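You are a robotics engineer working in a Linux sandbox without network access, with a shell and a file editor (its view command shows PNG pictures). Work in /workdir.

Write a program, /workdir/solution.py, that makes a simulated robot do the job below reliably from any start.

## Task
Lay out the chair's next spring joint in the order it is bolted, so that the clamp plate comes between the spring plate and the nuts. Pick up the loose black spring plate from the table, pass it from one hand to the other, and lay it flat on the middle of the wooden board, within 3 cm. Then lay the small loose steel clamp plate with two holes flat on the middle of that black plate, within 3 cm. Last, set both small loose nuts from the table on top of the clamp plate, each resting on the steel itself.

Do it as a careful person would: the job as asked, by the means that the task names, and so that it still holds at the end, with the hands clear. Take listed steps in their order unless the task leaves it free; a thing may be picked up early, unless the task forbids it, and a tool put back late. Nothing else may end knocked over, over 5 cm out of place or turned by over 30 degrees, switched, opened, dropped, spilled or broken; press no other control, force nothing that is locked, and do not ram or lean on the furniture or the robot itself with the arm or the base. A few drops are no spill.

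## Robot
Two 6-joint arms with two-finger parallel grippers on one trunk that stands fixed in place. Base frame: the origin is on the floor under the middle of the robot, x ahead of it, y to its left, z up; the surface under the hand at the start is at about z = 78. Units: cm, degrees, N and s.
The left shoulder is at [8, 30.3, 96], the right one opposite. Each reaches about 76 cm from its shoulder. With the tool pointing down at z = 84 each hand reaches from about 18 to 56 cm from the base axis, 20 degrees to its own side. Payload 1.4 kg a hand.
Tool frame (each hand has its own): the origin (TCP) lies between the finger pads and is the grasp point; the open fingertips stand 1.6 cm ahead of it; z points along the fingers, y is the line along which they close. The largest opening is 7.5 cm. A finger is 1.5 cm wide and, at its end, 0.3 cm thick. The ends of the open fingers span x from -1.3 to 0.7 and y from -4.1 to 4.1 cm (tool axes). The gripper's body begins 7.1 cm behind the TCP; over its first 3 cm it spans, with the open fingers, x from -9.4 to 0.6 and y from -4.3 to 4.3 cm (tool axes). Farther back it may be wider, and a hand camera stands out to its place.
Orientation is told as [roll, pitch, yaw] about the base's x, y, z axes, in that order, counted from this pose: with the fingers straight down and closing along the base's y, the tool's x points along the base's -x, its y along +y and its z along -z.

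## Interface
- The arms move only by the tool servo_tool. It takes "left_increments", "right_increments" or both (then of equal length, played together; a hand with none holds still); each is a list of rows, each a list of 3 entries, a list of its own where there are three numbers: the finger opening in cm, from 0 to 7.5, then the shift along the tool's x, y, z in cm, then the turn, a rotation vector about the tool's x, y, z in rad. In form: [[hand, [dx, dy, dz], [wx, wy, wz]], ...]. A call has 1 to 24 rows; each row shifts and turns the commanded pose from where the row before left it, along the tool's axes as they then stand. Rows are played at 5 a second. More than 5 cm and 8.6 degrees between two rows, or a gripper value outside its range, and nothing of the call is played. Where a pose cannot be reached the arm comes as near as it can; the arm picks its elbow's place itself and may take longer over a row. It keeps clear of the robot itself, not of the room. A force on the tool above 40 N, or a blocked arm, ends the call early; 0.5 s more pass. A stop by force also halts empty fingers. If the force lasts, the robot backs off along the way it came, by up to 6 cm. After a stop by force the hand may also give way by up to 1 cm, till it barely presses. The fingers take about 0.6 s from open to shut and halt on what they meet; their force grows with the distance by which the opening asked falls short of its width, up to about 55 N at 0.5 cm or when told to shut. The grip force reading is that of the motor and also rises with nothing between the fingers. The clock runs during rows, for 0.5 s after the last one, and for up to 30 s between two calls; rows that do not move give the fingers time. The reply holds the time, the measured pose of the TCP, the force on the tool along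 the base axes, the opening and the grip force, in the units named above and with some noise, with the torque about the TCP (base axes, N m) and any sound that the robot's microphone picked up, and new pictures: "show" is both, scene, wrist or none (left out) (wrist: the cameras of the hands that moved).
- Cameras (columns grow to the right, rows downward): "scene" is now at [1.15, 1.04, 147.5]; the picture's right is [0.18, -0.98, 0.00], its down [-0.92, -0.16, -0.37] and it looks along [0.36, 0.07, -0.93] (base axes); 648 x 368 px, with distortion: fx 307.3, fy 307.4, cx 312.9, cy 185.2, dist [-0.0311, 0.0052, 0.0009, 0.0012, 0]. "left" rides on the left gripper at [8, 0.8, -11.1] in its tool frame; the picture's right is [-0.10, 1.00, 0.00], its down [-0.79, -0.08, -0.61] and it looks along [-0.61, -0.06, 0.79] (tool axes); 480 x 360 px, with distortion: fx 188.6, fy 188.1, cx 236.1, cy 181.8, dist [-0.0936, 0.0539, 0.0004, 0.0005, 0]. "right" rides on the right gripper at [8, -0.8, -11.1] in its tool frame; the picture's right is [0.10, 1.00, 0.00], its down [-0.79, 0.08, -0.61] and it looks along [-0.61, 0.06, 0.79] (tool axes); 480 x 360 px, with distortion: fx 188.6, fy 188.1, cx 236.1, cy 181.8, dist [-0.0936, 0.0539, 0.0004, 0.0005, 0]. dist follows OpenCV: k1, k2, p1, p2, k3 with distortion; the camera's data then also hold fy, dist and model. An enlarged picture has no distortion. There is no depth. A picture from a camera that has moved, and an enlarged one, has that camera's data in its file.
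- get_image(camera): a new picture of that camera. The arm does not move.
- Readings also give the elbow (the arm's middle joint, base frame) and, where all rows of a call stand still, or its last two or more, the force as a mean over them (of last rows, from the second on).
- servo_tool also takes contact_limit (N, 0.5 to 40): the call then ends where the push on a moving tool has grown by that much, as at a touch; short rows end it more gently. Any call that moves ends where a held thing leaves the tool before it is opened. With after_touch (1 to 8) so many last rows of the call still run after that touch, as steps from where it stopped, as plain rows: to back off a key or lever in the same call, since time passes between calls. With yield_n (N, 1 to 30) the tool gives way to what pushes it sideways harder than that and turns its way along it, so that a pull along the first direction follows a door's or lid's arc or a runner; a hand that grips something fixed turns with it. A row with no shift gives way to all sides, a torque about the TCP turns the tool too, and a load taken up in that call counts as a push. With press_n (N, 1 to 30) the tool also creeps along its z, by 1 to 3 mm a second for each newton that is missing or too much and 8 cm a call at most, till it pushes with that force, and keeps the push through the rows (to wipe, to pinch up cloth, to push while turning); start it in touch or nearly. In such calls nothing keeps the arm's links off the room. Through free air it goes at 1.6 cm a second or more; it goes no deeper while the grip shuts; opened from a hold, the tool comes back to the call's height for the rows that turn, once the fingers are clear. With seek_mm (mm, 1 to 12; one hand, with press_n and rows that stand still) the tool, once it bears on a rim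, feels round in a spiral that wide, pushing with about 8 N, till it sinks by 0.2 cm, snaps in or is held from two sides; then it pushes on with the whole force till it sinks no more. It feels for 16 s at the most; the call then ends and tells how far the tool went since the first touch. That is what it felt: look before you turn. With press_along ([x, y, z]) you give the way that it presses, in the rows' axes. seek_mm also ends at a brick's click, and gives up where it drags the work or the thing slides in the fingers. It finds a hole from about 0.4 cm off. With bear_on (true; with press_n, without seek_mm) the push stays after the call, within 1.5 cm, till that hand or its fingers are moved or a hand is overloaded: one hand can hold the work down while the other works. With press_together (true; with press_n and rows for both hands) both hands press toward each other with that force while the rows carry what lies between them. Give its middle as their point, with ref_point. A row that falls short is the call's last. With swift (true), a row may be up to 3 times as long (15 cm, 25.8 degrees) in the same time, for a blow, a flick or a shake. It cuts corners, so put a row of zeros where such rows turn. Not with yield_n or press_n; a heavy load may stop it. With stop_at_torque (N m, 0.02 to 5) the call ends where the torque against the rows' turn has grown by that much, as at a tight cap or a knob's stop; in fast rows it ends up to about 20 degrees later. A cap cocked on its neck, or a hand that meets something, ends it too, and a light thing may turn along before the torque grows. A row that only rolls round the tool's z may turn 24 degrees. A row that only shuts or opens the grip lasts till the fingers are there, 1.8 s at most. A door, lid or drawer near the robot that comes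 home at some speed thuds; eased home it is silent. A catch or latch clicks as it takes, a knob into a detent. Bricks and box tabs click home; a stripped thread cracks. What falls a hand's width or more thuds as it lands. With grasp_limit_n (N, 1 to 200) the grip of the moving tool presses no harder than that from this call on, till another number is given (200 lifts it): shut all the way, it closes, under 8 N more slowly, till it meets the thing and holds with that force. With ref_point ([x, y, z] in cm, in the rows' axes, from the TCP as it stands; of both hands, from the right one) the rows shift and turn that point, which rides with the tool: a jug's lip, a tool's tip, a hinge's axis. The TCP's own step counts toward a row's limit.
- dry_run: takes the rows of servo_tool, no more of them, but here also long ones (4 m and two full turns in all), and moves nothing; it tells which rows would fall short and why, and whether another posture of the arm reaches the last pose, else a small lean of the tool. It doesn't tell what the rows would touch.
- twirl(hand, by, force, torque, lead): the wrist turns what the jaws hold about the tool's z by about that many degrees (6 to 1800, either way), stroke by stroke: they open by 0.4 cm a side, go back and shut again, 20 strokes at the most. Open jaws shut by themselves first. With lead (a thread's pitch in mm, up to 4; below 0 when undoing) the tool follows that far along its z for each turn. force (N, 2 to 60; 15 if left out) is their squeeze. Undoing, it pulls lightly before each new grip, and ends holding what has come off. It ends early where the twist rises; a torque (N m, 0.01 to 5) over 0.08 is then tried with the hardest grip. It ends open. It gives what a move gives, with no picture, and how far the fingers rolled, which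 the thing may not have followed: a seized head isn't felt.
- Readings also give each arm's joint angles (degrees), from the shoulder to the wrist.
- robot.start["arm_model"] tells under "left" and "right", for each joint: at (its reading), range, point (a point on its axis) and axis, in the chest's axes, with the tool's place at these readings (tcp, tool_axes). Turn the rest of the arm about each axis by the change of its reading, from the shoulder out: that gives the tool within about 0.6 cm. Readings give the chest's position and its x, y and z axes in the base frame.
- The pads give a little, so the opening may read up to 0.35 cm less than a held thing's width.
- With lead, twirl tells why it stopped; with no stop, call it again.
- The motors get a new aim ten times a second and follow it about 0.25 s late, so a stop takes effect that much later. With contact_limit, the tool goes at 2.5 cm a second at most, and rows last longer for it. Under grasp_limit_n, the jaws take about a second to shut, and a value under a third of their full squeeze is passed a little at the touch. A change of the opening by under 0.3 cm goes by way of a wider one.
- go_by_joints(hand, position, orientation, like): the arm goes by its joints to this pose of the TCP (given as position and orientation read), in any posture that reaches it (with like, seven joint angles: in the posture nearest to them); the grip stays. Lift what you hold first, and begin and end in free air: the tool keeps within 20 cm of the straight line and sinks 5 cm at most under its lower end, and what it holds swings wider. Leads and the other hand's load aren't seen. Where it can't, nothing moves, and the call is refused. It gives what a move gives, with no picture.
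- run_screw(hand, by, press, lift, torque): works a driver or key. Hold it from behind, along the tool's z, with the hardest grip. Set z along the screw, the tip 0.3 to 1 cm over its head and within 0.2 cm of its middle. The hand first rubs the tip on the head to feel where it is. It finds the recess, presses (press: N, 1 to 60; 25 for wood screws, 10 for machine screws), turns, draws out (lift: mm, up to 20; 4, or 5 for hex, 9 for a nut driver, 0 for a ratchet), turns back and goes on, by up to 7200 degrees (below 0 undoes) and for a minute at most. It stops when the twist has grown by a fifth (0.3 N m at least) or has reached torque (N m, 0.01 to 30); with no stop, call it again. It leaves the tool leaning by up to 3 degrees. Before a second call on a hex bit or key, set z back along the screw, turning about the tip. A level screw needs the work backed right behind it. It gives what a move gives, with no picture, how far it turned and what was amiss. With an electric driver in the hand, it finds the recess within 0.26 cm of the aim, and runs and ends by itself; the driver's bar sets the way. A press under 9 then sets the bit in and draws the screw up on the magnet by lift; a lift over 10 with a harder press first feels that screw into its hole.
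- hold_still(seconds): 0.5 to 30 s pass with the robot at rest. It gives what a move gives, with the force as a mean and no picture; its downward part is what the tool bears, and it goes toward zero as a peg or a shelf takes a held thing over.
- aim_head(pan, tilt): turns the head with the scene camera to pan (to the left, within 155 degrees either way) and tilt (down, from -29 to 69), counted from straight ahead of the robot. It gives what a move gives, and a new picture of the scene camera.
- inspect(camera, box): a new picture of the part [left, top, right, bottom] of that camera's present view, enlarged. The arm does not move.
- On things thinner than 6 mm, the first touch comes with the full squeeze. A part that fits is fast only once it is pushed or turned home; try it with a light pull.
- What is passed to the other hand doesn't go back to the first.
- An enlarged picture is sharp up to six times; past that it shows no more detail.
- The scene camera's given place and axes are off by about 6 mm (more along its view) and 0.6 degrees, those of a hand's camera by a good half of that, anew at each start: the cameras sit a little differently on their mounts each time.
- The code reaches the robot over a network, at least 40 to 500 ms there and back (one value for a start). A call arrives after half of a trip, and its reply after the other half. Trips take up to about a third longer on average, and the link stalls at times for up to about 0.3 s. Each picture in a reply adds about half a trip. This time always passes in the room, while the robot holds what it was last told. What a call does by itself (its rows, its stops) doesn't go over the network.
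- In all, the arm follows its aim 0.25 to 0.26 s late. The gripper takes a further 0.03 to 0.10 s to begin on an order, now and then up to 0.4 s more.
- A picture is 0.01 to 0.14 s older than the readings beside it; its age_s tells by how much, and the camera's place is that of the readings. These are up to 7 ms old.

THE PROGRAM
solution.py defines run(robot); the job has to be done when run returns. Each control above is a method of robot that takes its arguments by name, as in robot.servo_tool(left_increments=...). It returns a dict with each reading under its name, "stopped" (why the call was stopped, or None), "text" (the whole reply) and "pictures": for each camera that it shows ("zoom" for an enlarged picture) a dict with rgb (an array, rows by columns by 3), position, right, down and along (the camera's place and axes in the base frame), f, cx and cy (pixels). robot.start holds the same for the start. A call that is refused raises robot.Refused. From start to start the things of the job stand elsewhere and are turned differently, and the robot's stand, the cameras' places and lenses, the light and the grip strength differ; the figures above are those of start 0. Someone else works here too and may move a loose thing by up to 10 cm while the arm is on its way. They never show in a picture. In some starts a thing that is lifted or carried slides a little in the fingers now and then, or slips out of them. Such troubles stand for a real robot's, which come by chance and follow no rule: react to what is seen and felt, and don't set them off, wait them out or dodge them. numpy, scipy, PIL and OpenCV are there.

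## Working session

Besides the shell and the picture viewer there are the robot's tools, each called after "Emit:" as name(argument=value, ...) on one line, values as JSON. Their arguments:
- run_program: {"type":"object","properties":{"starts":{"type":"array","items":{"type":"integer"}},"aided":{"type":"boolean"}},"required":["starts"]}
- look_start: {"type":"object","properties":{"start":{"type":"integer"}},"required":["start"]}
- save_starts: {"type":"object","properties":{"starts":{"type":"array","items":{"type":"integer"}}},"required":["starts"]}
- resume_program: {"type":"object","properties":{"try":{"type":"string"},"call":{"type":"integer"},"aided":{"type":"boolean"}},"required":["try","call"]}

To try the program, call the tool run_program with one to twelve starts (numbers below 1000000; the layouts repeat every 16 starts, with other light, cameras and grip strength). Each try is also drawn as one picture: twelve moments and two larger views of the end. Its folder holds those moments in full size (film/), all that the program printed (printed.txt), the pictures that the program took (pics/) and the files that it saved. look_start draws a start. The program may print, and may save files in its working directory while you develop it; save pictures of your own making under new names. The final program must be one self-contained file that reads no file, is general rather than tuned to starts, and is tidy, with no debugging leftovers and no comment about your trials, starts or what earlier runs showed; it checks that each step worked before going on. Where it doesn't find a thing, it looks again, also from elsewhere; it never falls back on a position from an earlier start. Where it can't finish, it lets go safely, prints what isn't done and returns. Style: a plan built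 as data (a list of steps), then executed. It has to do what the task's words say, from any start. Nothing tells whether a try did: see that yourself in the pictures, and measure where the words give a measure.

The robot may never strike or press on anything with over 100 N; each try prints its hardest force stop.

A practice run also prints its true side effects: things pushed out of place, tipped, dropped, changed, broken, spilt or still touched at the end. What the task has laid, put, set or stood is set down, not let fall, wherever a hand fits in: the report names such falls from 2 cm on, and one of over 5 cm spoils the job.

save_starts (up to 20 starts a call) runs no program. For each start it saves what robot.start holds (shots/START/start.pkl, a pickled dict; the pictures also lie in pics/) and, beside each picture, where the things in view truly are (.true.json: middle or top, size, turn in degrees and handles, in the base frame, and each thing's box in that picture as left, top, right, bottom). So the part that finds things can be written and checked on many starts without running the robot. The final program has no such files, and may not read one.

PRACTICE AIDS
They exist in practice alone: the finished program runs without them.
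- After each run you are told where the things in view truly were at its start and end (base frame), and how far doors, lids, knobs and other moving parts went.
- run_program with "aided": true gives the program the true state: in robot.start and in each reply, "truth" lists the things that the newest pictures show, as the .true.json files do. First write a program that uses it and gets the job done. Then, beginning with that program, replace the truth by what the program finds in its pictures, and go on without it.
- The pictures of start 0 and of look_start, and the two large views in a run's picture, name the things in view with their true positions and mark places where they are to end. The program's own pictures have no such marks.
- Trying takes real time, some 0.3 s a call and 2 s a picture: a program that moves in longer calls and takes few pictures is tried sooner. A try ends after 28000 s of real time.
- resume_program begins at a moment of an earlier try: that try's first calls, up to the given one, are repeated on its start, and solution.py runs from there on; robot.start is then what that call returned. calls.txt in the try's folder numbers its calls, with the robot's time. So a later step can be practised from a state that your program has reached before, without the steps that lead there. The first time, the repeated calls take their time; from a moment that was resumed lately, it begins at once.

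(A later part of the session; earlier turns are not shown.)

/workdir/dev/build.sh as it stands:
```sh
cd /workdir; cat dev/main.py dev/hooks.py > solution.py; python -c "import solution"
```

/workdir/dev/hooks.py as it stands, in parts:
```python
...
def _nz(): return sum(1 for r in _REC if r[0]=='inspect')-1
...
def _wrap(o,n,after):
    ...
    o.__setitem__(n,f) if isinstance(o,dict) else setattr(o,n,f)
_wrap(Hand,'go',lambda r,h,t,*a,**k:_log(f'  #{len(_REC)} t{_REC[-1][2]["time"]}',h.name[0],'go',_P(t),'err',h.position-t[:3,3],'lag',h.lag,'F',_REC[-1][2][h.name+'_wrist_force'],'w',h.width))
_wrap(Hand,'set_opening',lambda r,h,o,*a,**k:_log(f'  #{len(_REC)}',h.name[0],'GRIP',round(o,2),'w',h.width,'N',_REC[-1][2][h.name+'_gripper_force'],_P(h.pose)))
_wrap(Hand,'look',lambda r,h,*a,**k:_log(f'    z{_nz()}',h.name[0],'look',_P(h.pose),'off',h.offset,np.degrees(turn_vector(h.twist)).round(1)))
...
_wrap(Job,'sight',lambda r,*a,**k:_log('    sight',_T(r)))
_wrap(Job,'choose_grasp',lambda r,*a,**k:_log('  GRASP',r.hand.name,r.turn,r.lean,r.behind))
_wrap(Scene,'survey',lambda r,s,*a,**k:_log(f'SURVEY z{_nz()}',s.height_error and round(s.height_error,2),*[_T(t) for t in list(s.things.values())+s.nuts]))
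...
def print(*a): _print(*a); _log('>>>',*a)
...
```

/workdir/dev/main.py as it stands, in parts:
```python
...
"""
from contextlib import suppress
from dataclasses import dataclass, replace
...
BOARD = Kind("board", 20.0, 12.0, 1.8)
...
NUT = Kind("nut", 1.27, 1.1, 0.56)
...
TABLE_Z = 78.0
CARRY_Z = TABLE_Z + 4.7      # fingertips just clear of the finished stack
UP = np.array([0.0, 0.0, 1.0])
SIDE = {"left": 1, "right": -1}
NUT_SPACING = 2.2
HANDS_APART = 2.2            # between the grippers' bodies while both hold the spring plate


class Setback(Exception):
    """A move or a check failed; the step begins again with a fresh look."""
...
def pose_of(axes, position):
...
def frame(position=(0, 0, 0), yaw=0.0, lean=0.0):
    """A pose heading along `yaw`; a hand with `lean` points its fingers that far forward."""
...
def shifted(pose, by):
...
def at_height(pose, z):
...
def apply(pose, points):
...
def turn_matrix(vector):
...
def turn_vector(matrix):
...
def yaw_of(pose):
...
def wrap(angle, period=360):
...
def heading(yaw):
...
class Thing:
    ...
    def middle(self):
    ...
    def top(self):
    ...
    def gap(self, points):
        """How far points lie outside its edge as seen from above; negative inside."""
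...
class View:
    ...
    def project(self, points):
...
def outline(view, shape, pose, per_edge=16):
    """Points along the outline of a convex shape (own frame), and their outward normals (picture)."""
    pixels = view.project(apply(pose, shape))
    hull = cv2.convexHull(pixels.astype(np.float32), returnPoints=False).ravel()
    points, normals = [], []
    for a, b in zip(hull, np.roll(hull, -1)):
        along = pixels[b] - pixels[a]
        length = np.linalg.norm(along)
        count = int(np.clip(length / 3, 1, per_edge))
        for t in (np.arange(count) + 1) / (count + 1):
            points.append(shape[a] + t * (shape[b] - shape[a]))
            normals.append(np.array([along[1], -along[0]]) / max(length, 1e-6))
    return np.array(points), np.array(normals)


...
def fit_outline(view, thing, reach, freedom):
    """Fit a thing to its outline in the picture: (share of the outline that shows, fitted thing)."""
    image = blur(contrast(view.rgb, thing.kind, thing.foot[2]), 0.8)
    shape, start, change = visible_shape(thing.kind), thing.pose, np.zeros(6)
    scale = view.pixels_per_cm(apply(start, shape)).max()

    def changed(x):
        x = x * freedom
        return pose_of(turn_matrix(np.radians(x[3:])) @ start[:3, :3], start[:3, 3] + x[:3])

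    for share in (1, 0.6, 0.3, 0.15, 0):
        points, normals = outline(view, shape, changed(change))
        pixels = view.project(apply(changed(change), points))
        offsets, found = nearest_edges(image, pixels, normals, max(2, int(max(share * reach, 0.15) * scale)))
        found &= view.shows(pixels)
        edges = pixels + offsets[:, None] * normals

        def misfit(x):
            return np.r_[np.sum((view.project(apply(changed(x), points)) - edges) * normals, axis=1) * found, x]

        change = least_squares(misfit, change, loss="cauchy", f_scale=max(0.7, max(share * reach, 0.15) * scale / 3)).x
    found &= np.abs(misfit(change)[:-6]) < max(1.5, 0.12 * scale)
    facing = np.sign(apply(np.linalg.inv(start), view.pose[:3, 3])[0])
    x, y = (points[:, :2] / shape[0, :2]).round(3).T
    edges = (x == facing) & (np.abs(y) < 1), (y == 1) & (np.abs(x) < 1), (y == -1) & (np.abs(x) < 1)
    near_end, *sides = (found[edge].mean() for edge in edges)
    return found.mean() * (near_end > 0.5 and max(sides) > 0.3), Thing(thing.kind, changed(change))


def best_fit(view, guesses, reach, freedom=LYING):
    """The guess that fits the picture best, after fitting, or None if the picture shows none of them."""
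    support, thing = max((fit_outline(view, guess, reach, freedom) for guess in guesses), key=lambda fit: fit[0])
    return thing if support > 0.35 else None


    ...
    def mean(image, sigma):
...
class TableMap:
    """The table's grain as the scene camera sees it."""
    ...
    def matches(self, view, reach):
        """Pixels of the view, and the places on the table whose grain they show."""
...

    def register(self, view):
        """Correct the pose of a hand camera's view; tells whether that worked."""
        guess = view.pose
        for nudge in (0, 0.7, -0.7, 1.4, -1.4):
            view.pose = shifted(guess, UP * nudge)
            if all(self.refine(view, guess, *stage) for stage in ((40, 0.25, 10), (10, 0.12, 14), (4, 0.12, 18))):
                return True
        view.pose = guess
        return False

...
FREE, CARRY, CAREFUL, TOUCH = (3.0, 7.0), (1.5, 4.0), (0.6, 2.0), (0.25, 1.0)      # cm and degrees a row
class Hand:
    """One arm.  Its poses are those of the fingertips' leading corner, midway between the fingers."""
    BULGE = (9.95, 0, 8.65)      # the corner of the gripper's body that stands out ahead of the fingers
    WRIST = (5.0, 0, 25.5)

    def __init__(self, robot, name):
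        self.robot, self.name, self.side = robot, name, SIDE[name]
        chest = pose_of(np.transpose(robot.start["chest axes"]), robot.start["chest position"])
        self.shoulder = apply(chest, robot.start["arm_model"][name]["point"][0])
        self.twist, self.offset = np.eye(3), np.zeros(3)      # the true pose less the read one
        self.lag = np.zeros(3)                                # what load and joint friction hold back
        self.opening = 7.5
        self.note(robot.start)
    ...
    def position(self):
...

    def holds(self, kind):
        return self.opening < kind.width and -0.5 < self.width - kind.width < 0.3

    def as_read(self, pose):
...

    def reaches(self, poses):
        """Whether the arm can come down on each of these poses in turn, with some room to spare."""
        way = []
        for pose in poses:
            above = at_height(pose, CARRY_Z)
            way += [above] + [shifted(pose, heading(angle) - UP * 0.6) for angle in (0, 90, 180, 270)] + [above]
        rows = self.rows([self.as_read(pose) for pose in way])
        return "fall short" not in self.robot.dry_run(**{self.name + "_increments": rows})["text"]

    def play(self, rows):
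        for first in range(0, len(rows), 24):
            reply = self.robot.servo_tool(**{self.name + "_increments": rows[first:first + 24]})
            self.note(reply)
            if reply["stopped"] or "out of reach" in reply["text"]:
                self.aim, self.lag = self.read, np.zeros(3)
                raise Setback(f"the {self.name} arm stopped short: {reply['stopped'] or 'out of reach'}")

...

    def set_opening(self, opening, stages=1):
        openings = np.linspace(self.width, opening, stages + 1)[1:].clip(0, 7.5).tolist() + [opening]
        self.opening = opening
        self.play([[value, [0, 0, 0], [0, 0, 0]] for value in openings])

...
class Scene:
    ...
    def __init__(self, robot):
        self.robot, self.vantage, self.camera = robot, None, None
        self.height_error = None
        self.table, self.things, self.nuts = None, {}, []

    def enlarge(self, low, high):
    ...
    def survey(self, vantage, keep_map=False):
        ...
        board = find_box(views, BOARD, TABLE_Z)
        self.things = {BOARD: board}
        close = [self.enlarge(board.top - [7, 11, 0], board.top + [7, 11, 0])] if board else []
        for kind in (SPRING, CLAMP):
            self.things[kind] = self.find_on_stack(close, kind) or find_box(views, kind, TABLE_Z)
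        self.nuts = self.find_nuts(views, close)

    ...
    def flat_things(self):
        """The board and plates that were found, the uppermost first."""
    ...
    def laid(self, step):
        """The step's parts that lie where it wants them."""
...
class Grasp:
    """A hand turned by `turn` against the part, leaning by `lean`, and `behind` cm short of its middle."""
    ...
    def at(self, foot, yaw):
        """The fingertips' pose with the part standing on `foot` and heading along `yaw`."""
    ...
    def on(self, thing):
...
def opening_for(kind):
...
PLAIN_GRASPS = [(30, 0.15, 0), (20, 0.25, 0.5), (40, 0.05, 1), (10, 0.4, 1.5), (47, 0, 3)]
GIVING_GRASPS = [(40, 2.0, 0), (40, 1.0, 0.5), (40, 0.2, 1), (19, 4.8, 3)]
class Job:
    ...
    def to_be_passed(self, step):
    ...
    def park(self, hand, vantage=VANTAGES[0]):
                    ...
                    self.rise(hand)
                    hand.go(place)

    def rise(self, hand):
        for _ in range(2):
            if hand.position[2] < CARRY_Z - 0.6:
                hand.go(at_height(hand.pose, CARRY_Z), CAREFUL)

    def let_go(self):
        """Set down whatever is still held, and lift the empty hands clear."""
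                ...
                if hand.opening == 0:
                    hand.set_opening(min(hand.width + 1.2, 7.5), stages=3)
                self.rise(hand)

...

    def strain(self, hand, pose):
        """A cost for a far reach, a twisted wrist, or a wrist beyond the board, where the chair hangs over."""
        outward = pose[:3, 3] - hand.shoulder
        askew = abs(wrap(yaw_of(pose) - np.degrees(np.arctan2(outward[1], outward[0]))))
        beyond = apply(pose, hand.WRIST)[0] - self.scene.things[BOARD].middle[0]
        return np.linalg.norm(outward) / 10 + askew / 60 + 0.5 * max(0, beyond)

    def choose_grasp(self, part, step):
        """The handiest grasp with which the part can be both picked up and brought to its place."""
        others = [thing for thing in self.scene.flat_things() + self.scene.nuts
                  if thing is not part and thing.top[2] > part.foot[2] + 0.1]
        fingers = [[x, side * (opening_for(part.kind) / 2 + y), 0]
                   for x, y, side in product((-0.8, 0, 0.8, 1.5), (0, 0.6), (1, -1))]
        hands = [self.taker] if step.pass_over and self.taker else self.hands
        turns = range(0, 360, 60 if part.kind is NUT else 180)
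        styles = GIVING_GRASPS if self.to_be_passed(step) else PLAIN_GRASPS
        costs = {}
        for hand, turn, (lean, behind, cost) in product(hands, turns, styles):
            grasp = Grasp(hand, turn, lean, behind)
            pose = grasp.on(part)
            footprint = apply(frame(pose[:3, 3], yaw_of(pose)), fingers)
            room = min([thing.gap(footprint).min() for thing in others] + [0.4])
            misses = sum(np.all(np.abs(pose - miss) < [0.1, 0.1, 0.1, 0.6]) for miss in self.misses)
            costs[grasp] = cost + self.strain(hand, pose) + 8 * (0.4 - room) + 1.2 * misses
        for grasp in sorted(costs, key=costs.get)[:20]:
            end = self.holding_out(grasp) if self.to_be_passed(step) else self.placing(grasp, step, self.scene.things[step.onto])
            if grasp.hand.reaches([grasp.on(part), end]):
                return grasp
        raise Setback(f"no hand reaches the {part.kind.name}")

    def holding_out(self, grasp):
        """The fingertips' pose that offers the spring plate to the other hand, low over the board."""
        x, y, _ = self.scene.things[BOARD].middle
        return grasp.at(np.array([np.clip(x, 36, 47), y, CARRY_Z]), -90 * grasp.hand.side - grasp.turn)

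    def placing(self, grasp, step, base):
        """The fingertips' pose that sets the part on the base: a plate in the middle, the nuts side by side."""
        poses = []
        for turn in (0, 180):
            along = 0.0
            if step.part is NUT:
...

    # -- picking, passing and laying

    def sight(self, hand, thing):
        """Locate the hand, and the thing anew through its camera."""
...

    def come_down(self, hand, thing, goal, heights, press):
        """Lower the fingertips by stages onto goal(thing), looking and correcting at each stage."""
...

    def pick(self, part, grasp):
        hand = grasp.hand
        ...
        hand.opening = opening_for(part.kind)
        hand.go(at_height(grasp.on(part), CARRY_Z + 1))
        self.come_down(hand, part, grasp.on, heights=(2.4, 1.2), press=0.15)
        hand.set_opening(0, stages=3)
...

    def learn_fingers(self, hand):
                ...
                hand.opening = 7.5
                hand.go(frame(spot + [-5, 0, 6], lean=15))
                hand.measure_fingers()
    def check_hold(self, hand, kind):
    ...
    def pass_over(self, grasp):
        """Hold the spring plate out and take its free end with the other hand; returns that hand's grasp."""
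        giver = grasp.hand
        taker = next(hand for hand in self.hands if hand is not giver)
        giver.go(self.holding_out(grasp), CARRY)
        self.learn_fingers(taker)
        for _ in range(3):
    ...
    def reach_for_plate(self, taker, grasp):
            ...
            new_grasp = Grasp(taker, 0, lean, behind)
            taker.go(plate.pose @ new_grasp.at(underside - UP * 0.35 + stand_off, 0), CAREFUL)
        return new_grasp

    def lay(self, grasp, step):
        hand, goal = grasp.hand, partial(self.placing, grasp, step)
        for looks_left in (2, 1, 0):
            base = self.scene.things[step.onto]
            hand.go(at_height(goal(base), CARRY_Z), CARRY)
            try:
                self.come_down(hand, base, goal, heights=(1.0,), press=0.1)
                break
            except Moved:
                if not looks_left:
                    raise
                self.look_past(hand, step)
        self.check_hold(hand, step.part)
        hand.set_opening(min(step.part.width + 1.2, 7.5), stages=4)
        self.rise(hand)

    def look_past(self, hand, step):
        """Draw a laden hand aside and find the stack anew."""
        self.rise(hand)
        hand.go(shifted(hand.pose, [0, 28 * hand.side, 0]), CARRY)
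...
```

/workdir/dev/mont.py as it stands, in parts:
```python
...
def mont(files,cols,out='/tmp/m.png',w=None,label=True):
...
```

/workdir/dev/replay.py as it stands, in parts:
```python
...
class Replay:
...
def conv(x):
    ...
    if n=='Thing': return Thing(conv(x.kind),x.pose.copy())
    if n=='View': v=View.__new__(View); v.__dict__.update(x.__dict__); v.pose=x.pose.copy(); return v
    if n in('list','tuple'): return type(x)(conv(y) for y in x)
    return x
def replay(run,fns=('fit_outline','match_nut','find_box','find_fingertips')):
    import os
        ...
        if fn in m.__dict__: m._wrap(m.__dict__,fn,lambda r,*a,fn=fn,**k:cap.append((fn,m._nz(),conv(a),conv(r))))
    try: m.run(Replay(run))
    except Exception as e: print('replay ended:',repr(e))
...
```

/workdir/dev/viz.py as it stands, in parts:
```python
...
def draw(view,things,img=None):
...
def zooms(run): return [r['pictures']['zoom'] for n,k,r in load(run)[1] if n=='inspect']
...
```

```bash
cd /workdir && cat > dev/ed.py <<'E'
class Ed:
    def __init__(s,f='/workdir/dev/main.py'): s.f=f; s.s=open(f).read()
    def rep(s,a,b):
        assert s.s.count(a)>=1,('missing',a)
        s.s=s.s.replace(a,b)
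    def between(s,a,b,new):
        assert s.s.count(a)==1,('count',s.s.count(a),a)
        i=s.s.index(a); j=s.s.index(b,i+1) if b else len(s.s)
        s.s=s.s[:i]+new+s.s[j:]
    def save(s): open(s.f,'w').write(s.s)
E
python - <<'E'
import sys; sys.path.insert(0,'dev')
from ed import Ed
e=Ed(); rep,between=e.rep,e.between
rep('''    pixels = view.project(apply(pose, shape))
    hull =''','''    pixels = view.project(apply(pose, shape))
    depths = np.maximum(apply(np.linalg.inv(view.pose) @ pose, shape)[:, 2], 0.5)
    hull =''')
rep('''            points.append(shape[a] + t * (shape[b] - shape[a]))''','''            points.append(np.average(shape[[a, b]], axis=0, weights=[(1 - t) / depths[a], t / depths[b]]))''')
between('''    facing = np.sign(''','def best_fit','''    across = (points[:, :2] / shape[0, :2]).round(3)
    edges = [[(across[:, k] == sign) & (np.abs(across[:, 1 - k]) < 1) for sign in (1, -1)] for k in (0, 1)]
    pinned = all(max(found[edge].mean() for edge in opposite) > 0.5 for opposite in edges)
    return found.mean() * pinned, Thing(thing.kind, changed(change))


''')
rep('''    """Fit a thing to its outline in the picture: (share of the outline that shows, fitted thing)."""''','''    """Fit a thing to its outline in the picture: (share of the outline that shows, fitted thing).

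    The share counts as nothing unless both an end and a side show.
    """''')
rep("edges = pixels + offsets[:, None] * normals","seen = pixels + offsets[:, None] * normals")
rep("apply(changed(x), points)) - edges)","apply(changed(x), points)) - seen)")
rep("    WRIST = (5.0, 0, 25.5)\n","    WRIST = (5.0, 0, 22.5)\n")
rep('''    def holds(self, kind):''','''    def wrist_motor(self, pose):
        """Where the wrist's motor, the part of the arm that stands out farthest, is at this pose."""
        wrist = apply(pose, self.WRIST)
        axis = np.cross(np.cross(UP, wrist - self.shoulder), pose[:3, 2])
        return wrist + 8 * axis / np.linalg.norm(axis)

    def holds(self, kind):''')
between('''            if reply["stopped"] or "out of reach"''','    def set_opening(','''            short = max(map(float, re.findall(r"short by ([\\d.]+) cm", reply["text"])), default=0)
            if reply["stopped"] or short > 0.3:
                self.aim, self.lag = self.read, np.zeros(3)
                raise Setback(f"the {self.name} arm stopped: {reply['stopped'] or 'out of reach'}")

    def go(self, target, pace):
        """Move the fingertips straight to a pose.  Slow moves make up for the last one's lag."""
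        start, end = self.aim, shifted(self.as_read(target), self.lag * (pace in (CAREFUL, TOUCH)))
        way, turn = end[:3, 3] - start[:3, 3], turn_vector(start[:3, :3].T @ end[:3, :3])
        count = 1 + int(max(np.linalg.norm(way) / pace[0], np.degrees(np.linalg.norm(turn)) / pace[1]))
        rows = self.rows([pose_of(start[:3, :3] @ turn_matrix(t * turn), start[:3, 3] + t * way)
                          for t in np.r_[np.linspace(0, 1, count + 1)[1:], 1]])
        self.aim = end
        self.play(rows)
        if pace is FREE and np.linalg.norm(end[:3, 3] - self.read[:3, 3]) > 0.9:
            self.aim = self.read      # more than friction explains: a stop has shifted the arm's own aim
        self.lag = np.clip(self.aim[:3, 3] - self.read[:3, 3], -1.2, 1.2)

''')
rep("hand.go(place)","hand.go(place, FREE)")
rep("hand.go(at_height(grasp.on(part), CARRY_Z + 1))","hand.go(at_height(grasp.on(part), CARRY_Z + 1), FREE)")
rep("lean=15))","lean=15), FREE)")
rep("CARRY_Z = TABLE_Z + 4.7 ","CARRY_Z = TABLE_Z + 4.6 ")
between('    def rise(self','    def let_go','''    def rise(self, hand):
        if hand.position[2] < CARRY_Z - 0.8:
            hand.go(at_height(hand.pose, CARRY_Z + 0.3), CARRY)

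''')
between('    def strain(self','    # -- picking, passing','''    def strain(self, hand, pose):
        """A cost for a far reach, a twisted wrist, or a wrist out where the chair hangs over the table."""
        outward = pose[:3, 3] - hand.shoulder
        askew = abs(wrap(yaw_of(pose) - np.degrees(np.arctan2(outward[1], outward[0]))))
        return np.linalg.norm(outward) / 10 + askew / 60 + max(0, hand.wrist_motor(pose)[0] - self.scene.headroom_x)

    def cramp(self, pose, opening, things):
        """A cost for things that stand in the way of the open fingers at this pose."""
        fingers = [[x, side * (opening / 2 + y), 0] for x, y, side in product((-0.8, 0, 0.8, 1.5), (0, 0.6), (1, -1))]
        footprint = apply(frame(pose[:3, 3], yaw_of(pose)), fingers)
        gaps = [thing.gap(footprint).min() for thing in things if thing.top[2] > pose[2, 3] + 0.1]
        return 8 * (0.4 - min(gaps + [0.4]))

    def choose_grasp(self, part, step):
        """The handiest grasp on the part that is in reach."""
        others = [thing for thing in self.scene.flat_things() + self.scene.nuts if thing is not part]
        hands = [self.taker] if step.pass_over and self.taker else self.hands
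        turns = range(0, 360, 60 if part.kind is NUT else 180)
        costs = {}
        for hand, turn, (lean, behind, cost) in product(hands, turns, GIVING_GRASPS if self.to_be_passed(step) else PLAIN_GRASPS):
            grasp = Grasp(hand, turn, lean, behind)
            pose = grasp.on(part)
            misses = sum(np.all(np.abs(pose - miss) < [0.1, 0.1, 0.1, 0.6]) for miss in self.misses)
            costs[grasp] = (cost + self.strain(hand, pose) + self.cramp(pose, opening_for(part.kind), others)
                            + 1.2 * misses + 0.5 * min(self.ways_to_lay(grasp, step).values()))
        return self.cheapest(costs, lambda grasp: grasp.on(part), part.kind)

    def ways_to_lay(self, grasp, step):
        """The grasp at each turn against the base, with its cost; in line with the base is neatest."""
        costs = {}
        for turn in range(0, 360, 15):
            way = replace(grasp, turn=turn)
            pose = self.placing(way, step, self.scene.things[step.onto])
            costs[way] = (abs(wrap(turn, 180)) / 35 + self.strain(grasp.hand, pose)
                          + self.cramp(pose, step.part.width + RELEASE, self.scene.nuts))
        return costs

    def cheapest(self, costs, pose_for, kind):
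        for grasp in sorted(costs, key=costs.get)[:20]:
            if grasp.hand.reaches(pose_for(grasp)):
                return grasp
        raise Setback(f"the {kind.name} is out of reach")

    def placing(self, grasp, step, base):
        """The fingertips' pose that sets the part on the base: a plate in the middle, the nuts side by side."""
        along = 0.0
        if step.part is NUT:
            taken = [apply(np.linalg.inv(base.pose), nut.middle)[0] for nut in self.scene.laid(step)]
            if taken:
                along = taken[0] - np.copysign(NUT_SPACING, taken[0])
            else:
                along = -np.copysign(NUT_SPACING / 2, heading(grasp.turn)[0])
        return grasp.at(base.top + along * base.pose[:3, 0], yaw_of(base.pose))

''')
between('    def reaches(self','    def play(self','''    def reaches(self, pose):
        """Whether the arm can come down on this pose, with some room to spare."""
        way = [at_height(pose, CARRY_Z)] + [shifted(pose, heading(angle) - UP * 0.6) for angle in (0, 90, 180, 270)]
        rows = self.rows([self.as_read(place) for place in way])
        return "fall short" not in self.robot.dry_run(**{self.name + "_increments": rows})["text"]

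''')
between('    def come_down(self','    def pick(self','''    def come_down(self, hand, thing, goal, heights):
        """Lower the fingertips through these heights over goal(thing), looking and correcting before each."""
        for height in heights[:-1]:
            thing = self.sight(hand, thing)
            hand.go(shifted(goal(thing), UP * height), CAREFUL)
        target = goal(self.sight(hand, thing))
        for _ in range(3):
            if np.linalg.norm((hand.position - target[:3, 3])[:2]) > 0.25:
                hand.go(at_height(target, max(hand.position[2] - 0.2, target[2, 3] + 0.8)), CAREFUL)
        level = target[2, 3] + heights[-1]
        hand.go(at_height(target, level), TOUCH)
        for _ in range(2):
            before = hand.position[2]
            if before > level + 0.25:
                hand.go(at_height(pose_of(target[:3, :3], hand.position), level), TOUCH)
            if hand.position[2] > before - 0.05:
                break

''')
rep("heights=(2.4, 1.2), press=0.15)","heights=(2.4, 1.2, -0.15))")
rep('''        giver.go(self.holding_out(grasp), CARRY)
''','''        x, y, _ = self.scene.things[BOARD].middle
        place = np.array([min(x, self.scene.headroom_x - 7), y, CARRY_Z])
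        giver.go(grasp.at(place, -90 * giver.side - grasp.turn), CARRY)
''')
rep('''"""Hold the spring plate out and take its free end with the other hand; returns that hand's grasp."""''','''"""Hold the spring plate low over the board and take it with the other hand; returns that hand's grasp."""''')
rep('''            taker.go(plate.pose @ new_grasp.at(underside - UP * 0.35 + stand_off, 0), CAREFUL)
''','''            target = plate.pose @ new_grasp.at(underside - UP * 0.35 + stand_off, 0)
            taker.go(target, CAREFUL)
        for _ in range(2):
            if np.linalg.norm(taker.position - target[:3, 3]) > 0.25:
                taker.go(target, CAREFUL)
''')
between('    def lay(self','    def look_past','''    def lay(self, grasp, step):
        hand = grasp.hand
        last_height = 0.0 if step.onto is BOARD else 0.12      # opening fingers would drag a light plate they bear on
        for looks_left in (2, 1, 0):
            base = self.scene.things[step.onto]
            grasp = self.cheapest(self.ways_to_lay(grasp, step), partial(self.placing, step=step, base=base), base.kind)
            hand.go(at_height(self.placing(grasp, step, base), CARRY_Z), CARRY)
            try:
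                self.come_down(hand, base, partial(self.placing, grasp, step), heights=(1.0, last_height))
                break
            except Moved:
                if not looks_left:
                    raise
                self.look_past(hand, step)
        self.check_hold(hand, step.part)
        hand.set_opening(step.part.width + RELEASE, stages=4)
        self.rise(hand)

''')
rep("min(hand.width + 1.2, 7.5)","min(hand.width + RELEASE, 7.5)")
rep("NUT_SPACING = 2.2\n","NUT_SPACING = 2.2\nRELEASE = 1.2                # how far the fingers open to let a part go\n")
rep('''        self.height_error = None
''','''        self.height_error = None
        self.headroom_x = None      # the chair hangs over the table just beyond where the board first lies
''')
rep('''        self.things = {BOARD: board}
''','''        self.things = {BOARD: board}
        if board and self.headroom_x is None:
            self.headroom_x = board.middle[0] + 2.5
''')
rep("from contextlib","import re\nfrom contextlib")
e.save()
h=Ed('dev/hooks.py')
h.rep("'w',h.width))\n_wrap(Hand,'set_opening'","'w',h.width,'mx',round(h.wrist_motor(h.pose)[0],1)))\n_wrap(Hand,'set_opening'")
h.rep("_wrap(Job,'choose_grasp'","_wrap(Job,'cheapest'")
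h.save()
E
sh dev/build.sh
```

```text
(no output)
```

Emit:
run_program(starts=[1,2,4,5,6,7], aided=true)

```text
start 1: the program ran to its end; ended at 111 s after 72 calls; force stops 0; side effects: none; picture: runs/009_start1/film.png
truly, at the start (base frame, cm): new spring plate middle [35.7, -25.7, 78.3], turned 0.0 degrees; backing board top [40.0, 4.0, 79.8], turned -90.0 degrees; loose clamp plate middle [33.5, 21.0, 78.2], turned 0.0 degrees; swivel rocker chair middle [75.0, 29.1, 106.3], turned -114.0 degrees; release button of the drill battery middle [67.0, -12.1, 80.7], slid to -0.0 (shut 0.0, open 0.2); combination spanner middle [67.0, -9.2, 78.3], turned -172.0 degrees; drill battery middle [66.4, -16.9, 80.8], turned 87.0 degrees
truly, at the end (base frame, cm): new spring plate middle [40.4, 3.8, 80.1], turned 120.0 degrees; backing board top [40.0, 4.0, 79.8], turned -90.0 degrees; loose clamp plate middle [33.5, 21.0, 78.2], turned 0.0 degrees; upper rear outer nut middle [40.0, 24.0, 78.3], turned -90.0 degrees; upper rear inner nut middle [45.0, 19.0, 78.3], turned -90.0 degrees
truly, parts that move: release button of the drill battery slides from 0 (shut) to 2 (open) mm: -0 at the start, -0 to -0 on the way, -0 at the end
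pass the spring plate over and lay it on the board
not done: pass the spring plate over and lay it on the board
not done: lay the clamp plate on the spring plate
not done: set the first nut on the clamp plate
not done: set the second nut on the clamp plate

start 2: the program ran to its end; ended at 93 s after 73 calls; force stops 0; side effects: none; picture: runs/009_start2/film.png
truly, at the start (base frame, cm): new spring plate middle [48.1, -37.3, 78.3], turned 0.0 degrees; backing board top [50.0, 4.0, 79.8], turned -90.0 degrees; loose clamp plate middle [43.0, 18.0, 78.2], turned 0.0 degrees
truly, at the end (base frame, cm): new spring plate middle [50.2, 4.0, 80.1], turned 119.0 degrees; backing board top [50.0, 4.0, 79.8], turned -90.0 degrees; loose clamp plate middle [43.0, 18.0, 78.2], turned 0.0 degrees; upper rear outer nut middle [50.0, 24.0, 78.3], turned -90.0 degrees; upper rear inner nut middle [55.0, 19.0, 78.3], turned -90.0 degrees
truly, parts that move: drill trigger slides from 0 (shut) to 8 (open) mm: -0 at the start, -0 to -0 on the way, -0 at the end; release button of the drill battery slides from 0 (shut) to 2 (open) mm: -0 at the start, -0 to -0 on the way, -0 at the end
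pass the spring plate over and lay it on the board
not done: pass the spring plate over and lay it on the board
not done: lay the clamp plate on the spring plate
not done: set the first nut on the clamp plate
not done: set the second nut on the clamp plate

start 4: the program ran to its end; ended at 80 s after 60 calls; force stops 0; side effects: none; picture: runs/009_start4/film.png
truly, at the start (base frame, cm): new spring plate middle [46.5, -32.1, 78.3], turned 0.0 degrees; backing board top [50.0, 4.0, 79.8], turned -90.0 degrees; loose clamp plate middle [41.1, 17.9, 78.2], turned 0.0 degrees
truly, at the end (base frame, cm): new spring plate middle [45.5, 2.4, 80.1], turned 89.0 degrees; backing board top [50.0, 4.0, 79.8], turned -90.0 degrees; loose clamp plate middle [41.1, 17.9, 78.2], turned 0.0 degrees; upper rear outer nut middle [50.0, 24.0, 78.3], turned -90.0 degrees; upper rear inner nut middle [55.0, 19.0, 78.3], turned -90.0 degrees
truly, parts that move: release button of the drill battery slides from 0 (shut) to 2 (open) mm: -0 at the start, -0 to -0 on the way, -0 at the end
pass the spring plate over and lay it on the board
  setback: the left camera doesn't recognise the table
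not done: pass the spring plate over and lay it on the board
not done: lay the clamp plate on the spring plate
not done: set the first nut on the clamp plate
not done: set the second nut on the clamp plate

start 5: the program ran to its end; ended at 106 s after 75 calls; force stops 0; side effects: none; picture: runs/009_start5/film.png
truly, at the start (base frame, cm): new spring plate middle [42.5, -28.9, 78.3], turned 0.0 degrees; backing board top [45.0, 9.0, 79.8], turned -90.0 degrees; loose clamp plate middle [36.6, 21.5, 78.2], turned 0.0 degrees
truly, at the end (base frame, cm): new spring plate middle [46.0, 8.3, 80.1], turned 120.0 degrees; backing board top [45.0, 9.0, 79.8], turned -90.0 degrees; loose clamp plate middle [36.6, 21.5, 78.2], turned 0.0 degrees; upper rear outer nut middle [45.0, 29.0, 78.3], turned -90.0 degrees; upper rear inner nut middle [50.0, 24.0, 78.3], turned -90.0 degrees
truly, parts that move: release button of the drill battery slides from 0 (shut) to 2 (open) mm: -0 at the start, -0 to -0 on the way, -0 at the end; drill trigger slides from 0 (shut) to 8 (open) mm: -0 at the start, -0 to -0 on the way, -0 at the end
pass the spring plate over and lay it on the board
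not done: pass the spring plate over and lay it on the board
not done: lay the clamp plate on the spring plate
not done: set the first nut on the clamp plate
not done: set the second nut on the clamp plate

start 6: the program ran to its end; ended at 84 s after 59 calls; force stops 0; side effects: none; picture: runs/009_start6/film.png
truly, at the start (base frame, cm): new spring plate middle [37.7, -17.8, 78.3], turned 0.0 degrees; backing board top [40.0, 4.0, 79.8], turned -90.0 degrees; loose clamp plate middle [32.2, 21.9, 78.2], turned 0.0 degrees; swivel rocker chair middle [75.0, 29.1, 106.3], turned -114.0 degrees; combination spanner middle [67.0, -9.2, 78.3], turned -172.0 degrees; release button of the drill battery middle [67.0, -12.1, 80.7], slid to -0.0 (shut 0.0, open 0.2); drill battery middle [66.4, -16.9, 80.8], turned 87.0 degrees
truly, at the end (base frame, cm): new spring plate middle [35.8, 3.6, 80.1], turned 89.0 degrees; backing board top [40.0, 4.0, 79.8], turned -90.0 degrees; loose clamp plate middle [32.2, 21.9, 78.2], turned 0.0 degrees; upper rear outer nut middle [40.0, 24.0, 78.3], turned -90.0 degrees; upper rear inner nut middle [45.0, 19.0, 78.3], turned -90.0 degrees
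truly, parts that move: release button of the drill battery slides from 0 (shut) to 2 (open) mm: -0 at the start, -0 to -0 on the way, -0 at the end; drill trigger slides from 0 (shut) to 8 (open) mm: -0 at the start, -0 to -0 on the way, -0 at the end; drill direction switch slides from -4 (shut) to 4 (open) mm: -3.5 at the start, -3.5 to -3.5 on the way, -3.5 at the end
pass the spring plate over and lay it on the board
  setback: the left camera doesn't recognise the table
not done: pass the spring plate over and lay it on the board
not done: lay the clamp plate on the spring plate
not done: set the first nut on the clamp plate
not done: set the second nut on the clamp plate

start 7: the program ran to its end; ended at 198 s after 149 calls; force stops 0; side effects: none; picture: runs/009_start7/film.png
truly, at the start (base frame, cm): new spring plate middle [46.5, -20.4, 78.3], turned 0.0 degrees; backing board top [50.0, -1.0, 79.8], turned -90.0 degrees; loose clamp plate middle [41.1, 15.8, 78.2], turned 0.0 degrees
truly, at the end (base frame, cm): new spring plate middle [44.5, 0.8, 80.1], turned 88.0 degrees; backing board top [44.5, 0.5, 79.8], turned -91.0 degrees; loose clamp plate middle [44.2, 0.7, 80.6], turned -1.0 degrees; upper rear outer nut middle [44.1, 1.7, 81.1], turned -151.0 degrees; upper rear inner nut middle [44.1, -0.5, 81.1], turned -151.0 degrees
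truly, parts that move: drill direction switch slides from -4 (shut) to 4 (open) mm: -3.5 at the start, -3.5 to -3.5 on the way, -3.5 at the end; release button of the drill battery slides from 0 (shut) to 2 (open) mm: -0 at the start, -0 to -0 on the way, -0 at the end
pass the spring plate over and lay it on the board
lay the clamp plate on the spring plate
set the first nut on the clamp plate
set the second nut on the clamp plate
```

```bash
cd /workdir; grep -h "SURVEY\|!!" runs/009_start{1,4}/log.txt | sed 's/  */ /g' | cut -c1-150; grep -B6 "recognise" runs/009_start{4,6}/log.txt | sed 's/  */ /g' | cut -c1-170; python - <<'E'
import sys; sys.path.insert(0,'/workdir/dev')
from viz import *
a,b,c=zooms('009_start1'),zooms('009_start4'),zooms('009_start6')
mont([x['rgb'][...,::-1] for x in (a[17],a[19],b[15],b[11],b[12],c[11])],3,w=480)
E
```

```text
SURVEY z4 0.61 board[40.63 3.58 78.9 ][ 0. -0. 89.4] spring plate[ 35.97 -25.76 78.3 ][ -0. -0. 179.3] clamp plate[34.23 20.56 78.2 ][ 0. 0. 89.2] nut
SURVEY z19 0.61 None spring plate[41.88 3.58 78.3 ][ -0. 0. 119.] clamp plate[34.23 20.59 78.2 ][ 0. 0. 89.5] nut[40.71 23.47 78.28][ 0. 0. 35.] nut[4
SURVEY z28 0.61 None spring plate[41.86 3.72 78.3 ][ -0. 0. 119.] clamp plate[34.25 20.78 78.2 ][ 0. 0. 89.4] nut[40.74 23.67 78.28][ 0. 0. 35.] nut[4
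SURVEY z34 0.61 None spring plate[41.88 3.43 78.3 ][ -0. 0. 119.] clamp plate[34.18 20.36 78.2 ][ 0. 0. 89.3] nut[40.65 23.28 78.28][ 0. 0. 35.] nut[4
SURVEY z4 0.32 board[49.93 4.55 78.9 ][ 0. -0. 90.3] spring plate[ 46.59 -31.26 78.3 ][ -0. -0. -179.9] clamp plate[40.85 18.33 78.2 ][-0. 0. 90.] nut
SURVEY z18 0.32 None None clamp plate[40.85 18.33 78.2 ][-0. 0. 90.] nut[49.74 24.47 78.28][ 0. 0. 30.] nut[54.68 19.48 78.28][ 0. 0. 25.]
SURVEY z24 0.32 None spring plate[46.49 3.12 78.3 ][-0. 0. 89.3] clamp plate[40.86 18.34 78.2 ][-0. 0. 90.3] nut[49.65 24.38 78.28][ 0. 0. 30.] nut[54
SURVEY z31 0.32 None None clamp plate[40.89 18.36 78.2 ][-0. 0. 90.3] nut[49.77 24.47 78.28][ 0. 0. 35.] nut[54.74 19.54 78.28][ 0. 0. 30.]
runs/009_start4/log.txt- fit 0.59 spring plate[45.41 2.43 83.27][ 0.9 -12. -87.3]
runs/009_start4/log.txt- fit 0.00 spring plate[45.24 4.56 83.64][ 0.5 -28.8 -87.9]
runs/009_start4/log.txt- fit 0.47 spring plate[45.16 6.53 82.25][ -1.5 -17.1 -90.4]
runs/009_start4/log.txt- fit 0.00 spring plate[45.21 3.53 83.87][ 1.4 -24.5 -89.3]
runs/009_start4/log.txt- #30 t46.3 l go [45.21 7.76 83.47][ -1.6 -48.3 -89.7] err [ 0.08 0.29 -0.37] lag [-0.33 -0.27 -0.29] F [-3.1, 0.8, 1.4] w 7.52 mx 53.2
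runs/009_start4/log.txt- truth ing p[45.2, 2.2, 82.7]89/4 amp p[41.1, 17.9, 78.2]0/0
runs/009_start4/log.txt:>>> setback: the left camera doesn't recognise the table
--
runs/009_start6/log.txt- fit 0.00 spring plate[35.95 2.92 83.91][ 5.7 -22.9 -85.9]
runs/009_start6/log.txt- fit 0.53 spring plate[35.73 5.74 82.12][ 1.3 -5.8 -89.3]
runs/009_start6/log.txt- fit 0.00 spring plate[35.66 6.13 81.93][ 1.7 -8.9 -87.1]
runs/009_start6/log.txt- fit 0.00 spring plate[35.83 4.13 83.99][ -0.1 -25. -88.6]
runs/009_start6/log.txt- #28 t46.3 l go [35.68 8.43 83.35][ 2. -44. -92.] err [ 0.11 0.15 -0.24] lag [-0.29 -0.14 -0.24] F [2.6, 0.0, 1.1] w 7.49 mx 42.3
runs/009_start6/log.txt- truth ing p[35.7, 3.3, 82.2]89/2 amp p[32.2, 21.9, 78.2]0/0
runs/009_start6/log.txt:>>> setback: the left camera doesn't recognise the table
```

View /tmp/m.png

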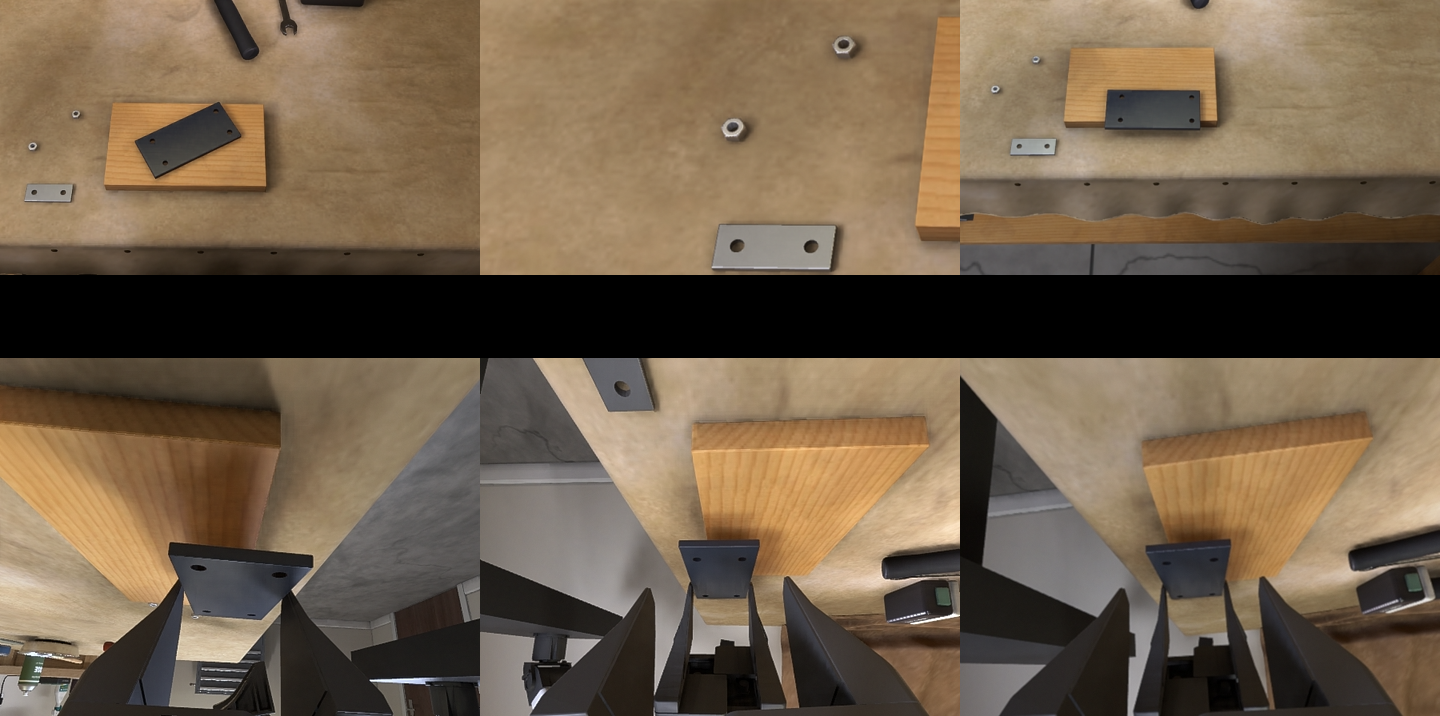

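```bash
cd /workdir && python - <<'E'
import sys; sys.path.insert(0,'dev')
from ed import Ed
e=Ed('dev/replay.py')
e.rep("    try: m.run(Replay(run))","""    g=m.TableMap.register; maps={}
    def reg(s,view):
        v=conv(view); r=g(s,view)
        if id(s) not in maps: maps[id(s)]=(s,s.texture.astype(np.float16))
        cap.append(('register',m._nz(),(maps[id(s)][1],v),view.pose.copy() if r else None)); return r
    m.TableMap.register=reg
    try: m.run(Replay(run))""")
e.rep("fns=('fit_outline',","fns=('best_fit',")
e.rep("v.pose=x.pose.copy(); return v","v.pose=x.pose.copy(); return v")
e.s+='''
def table(tex):
    t=TableMap.__new__(TableMap); t.texture=tex.astype(np.float32); return t
if __name__=='__main__':
    from multiprocessing import Pool
    def f(r): return len(replay(r))
    print(Pool(4).map(f,[r.split('/')[-1] for r in sys.argv[1:]]))
'''
e.save()
E
nproc; df -h /workdir | tail -1; time python dev/replay.py runs/009_start* runs/008_start*; cat > /tmp/t3.py <<'E'
import sys; sys.path.insert(0,'/workdir/dev')
from replay import *
ims=[]
for run in ('009_start4','009_start6','009_start7'):
  for fn,z,a,r in replay(run):
    if fn=='register':
        t=table(a[0]); v=a[1]; out=[]
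        if r is not None: v.pose=r
        for reach,tol in ((40,.25),(10,.12),(4,.12)):
            px,pl=t.matches(v,reach)
            n=cv2.findHomography(px,pl[:,:2],cv2.RANSAC,tol,maxIters=5000)[1].sum() if len(px)>4 else 0
            out.append((len(px),int(n)))
        print(run,z,r is not None,out)
        if r is None:
            im=draw(v,[]); [cv2.circle(im,tuple(int(x) for x in p),3,(0,255,0),-1) for p in px]; ims.append(im)
mont(ims,2)
E
python /tmp/t3.py
```

```text
2
/dev/vda        252G  2.0G   80G   3% /
[69, 62, 56, 66, 62, 114, 137, 143]
009_start4 7 True [(217, 217), (217, 217), (217, 217)]
009_start4 8 True [(208, 208), (208, 206), (208, 206)]
009_start4 9 True [(154, 151), (155, 149), (155, 149)]
009_start4 11 True [(44, 31), (38, 35), (36, 35)]
009_start4 12 True [(46, 46), (46, 46), (46, 46)]
009_start4 13 False [(12, 6), (2, 0), (0, 0)]
009_start6 6 True [(181, 179), (181, 173), (181, 173)]
009_start6 7 True [(175, 170), (173, 169), (173, 169)]
009_start6 8 True [(138, 129), (137, 126), (131, 126)]
009_start6 10 True [(52, 32), (38, 34), (37, 35)]
009_start6 11 True [(71, 67), (71, 70), (71, 70)]
009_start6 12 False [(14, 6), (4, 0), (4, 0)]
009_start7 8 True [(166, 164), (165, 164), (165, 164)]
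009_start7 9 True [(162, 155), (157, 146), (157, 147)]
009_start7 10 True [(154, 142), (149, 137), (147, 137)]
009_start7 12 True [(70, 45), (48, 46), (46, 46)]
009_start7 13 True [(71, 71), (71, 71), (71, 71)]
009_start7 14 True [(53, 40), (41, 41), (41, 41)]
009_start7 15 True [(46, 34), (37, 36), (37, 36)]
009_start7 16 True [(74, 49), (56, 52), (55, 50)]
009_start7 22 True [(36, 26), (27, 27), (27, 27)]
009_start7 23 True [(38, 27), (27, 27), (27, 27)]
009_start7 30 True [(85, 81), (83, 81), (81, 81)]
009_start7 31 True [(94, 91), (92, 92), (92, 92)]
009_start7 32 True [(83, 76), (78, 76), (76, 76)]
009_start7 33 True [(77, 76), (76, 76), (76, 76)]
009_start7 34 True [(75, 74), (75, 74), (74, 74)]
009_start7 41 True [(204, 204), (204, 204), (204, 204)]
009_start7 43 True [(183, 175), (177, 172), (175, 174)]
009_start7 45 True [(156, 149), (150, 150), (150, 150)]
009_start7 47 True [(72, 72), (72, 72), (72, 72)]
009_start7 48 True [(70, 70), (70, 70), (70, 70)]
009_start7 55 True [(192, 185), (185, 182), (185, 182)]
009_start7 57 True [(172, 159), (162, 161), (163, 162)]
009_start7 59 True [(155, 141), (144, 142), (145, 142)]
009_start7 61 True [(72, 71), (71, 71), (71, 71)]
009_start7 62 True [(69, 69), (69, 69), (69, 69)]
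real	1m4.388s
user	1m55.927s
sys	0m6.739s
```

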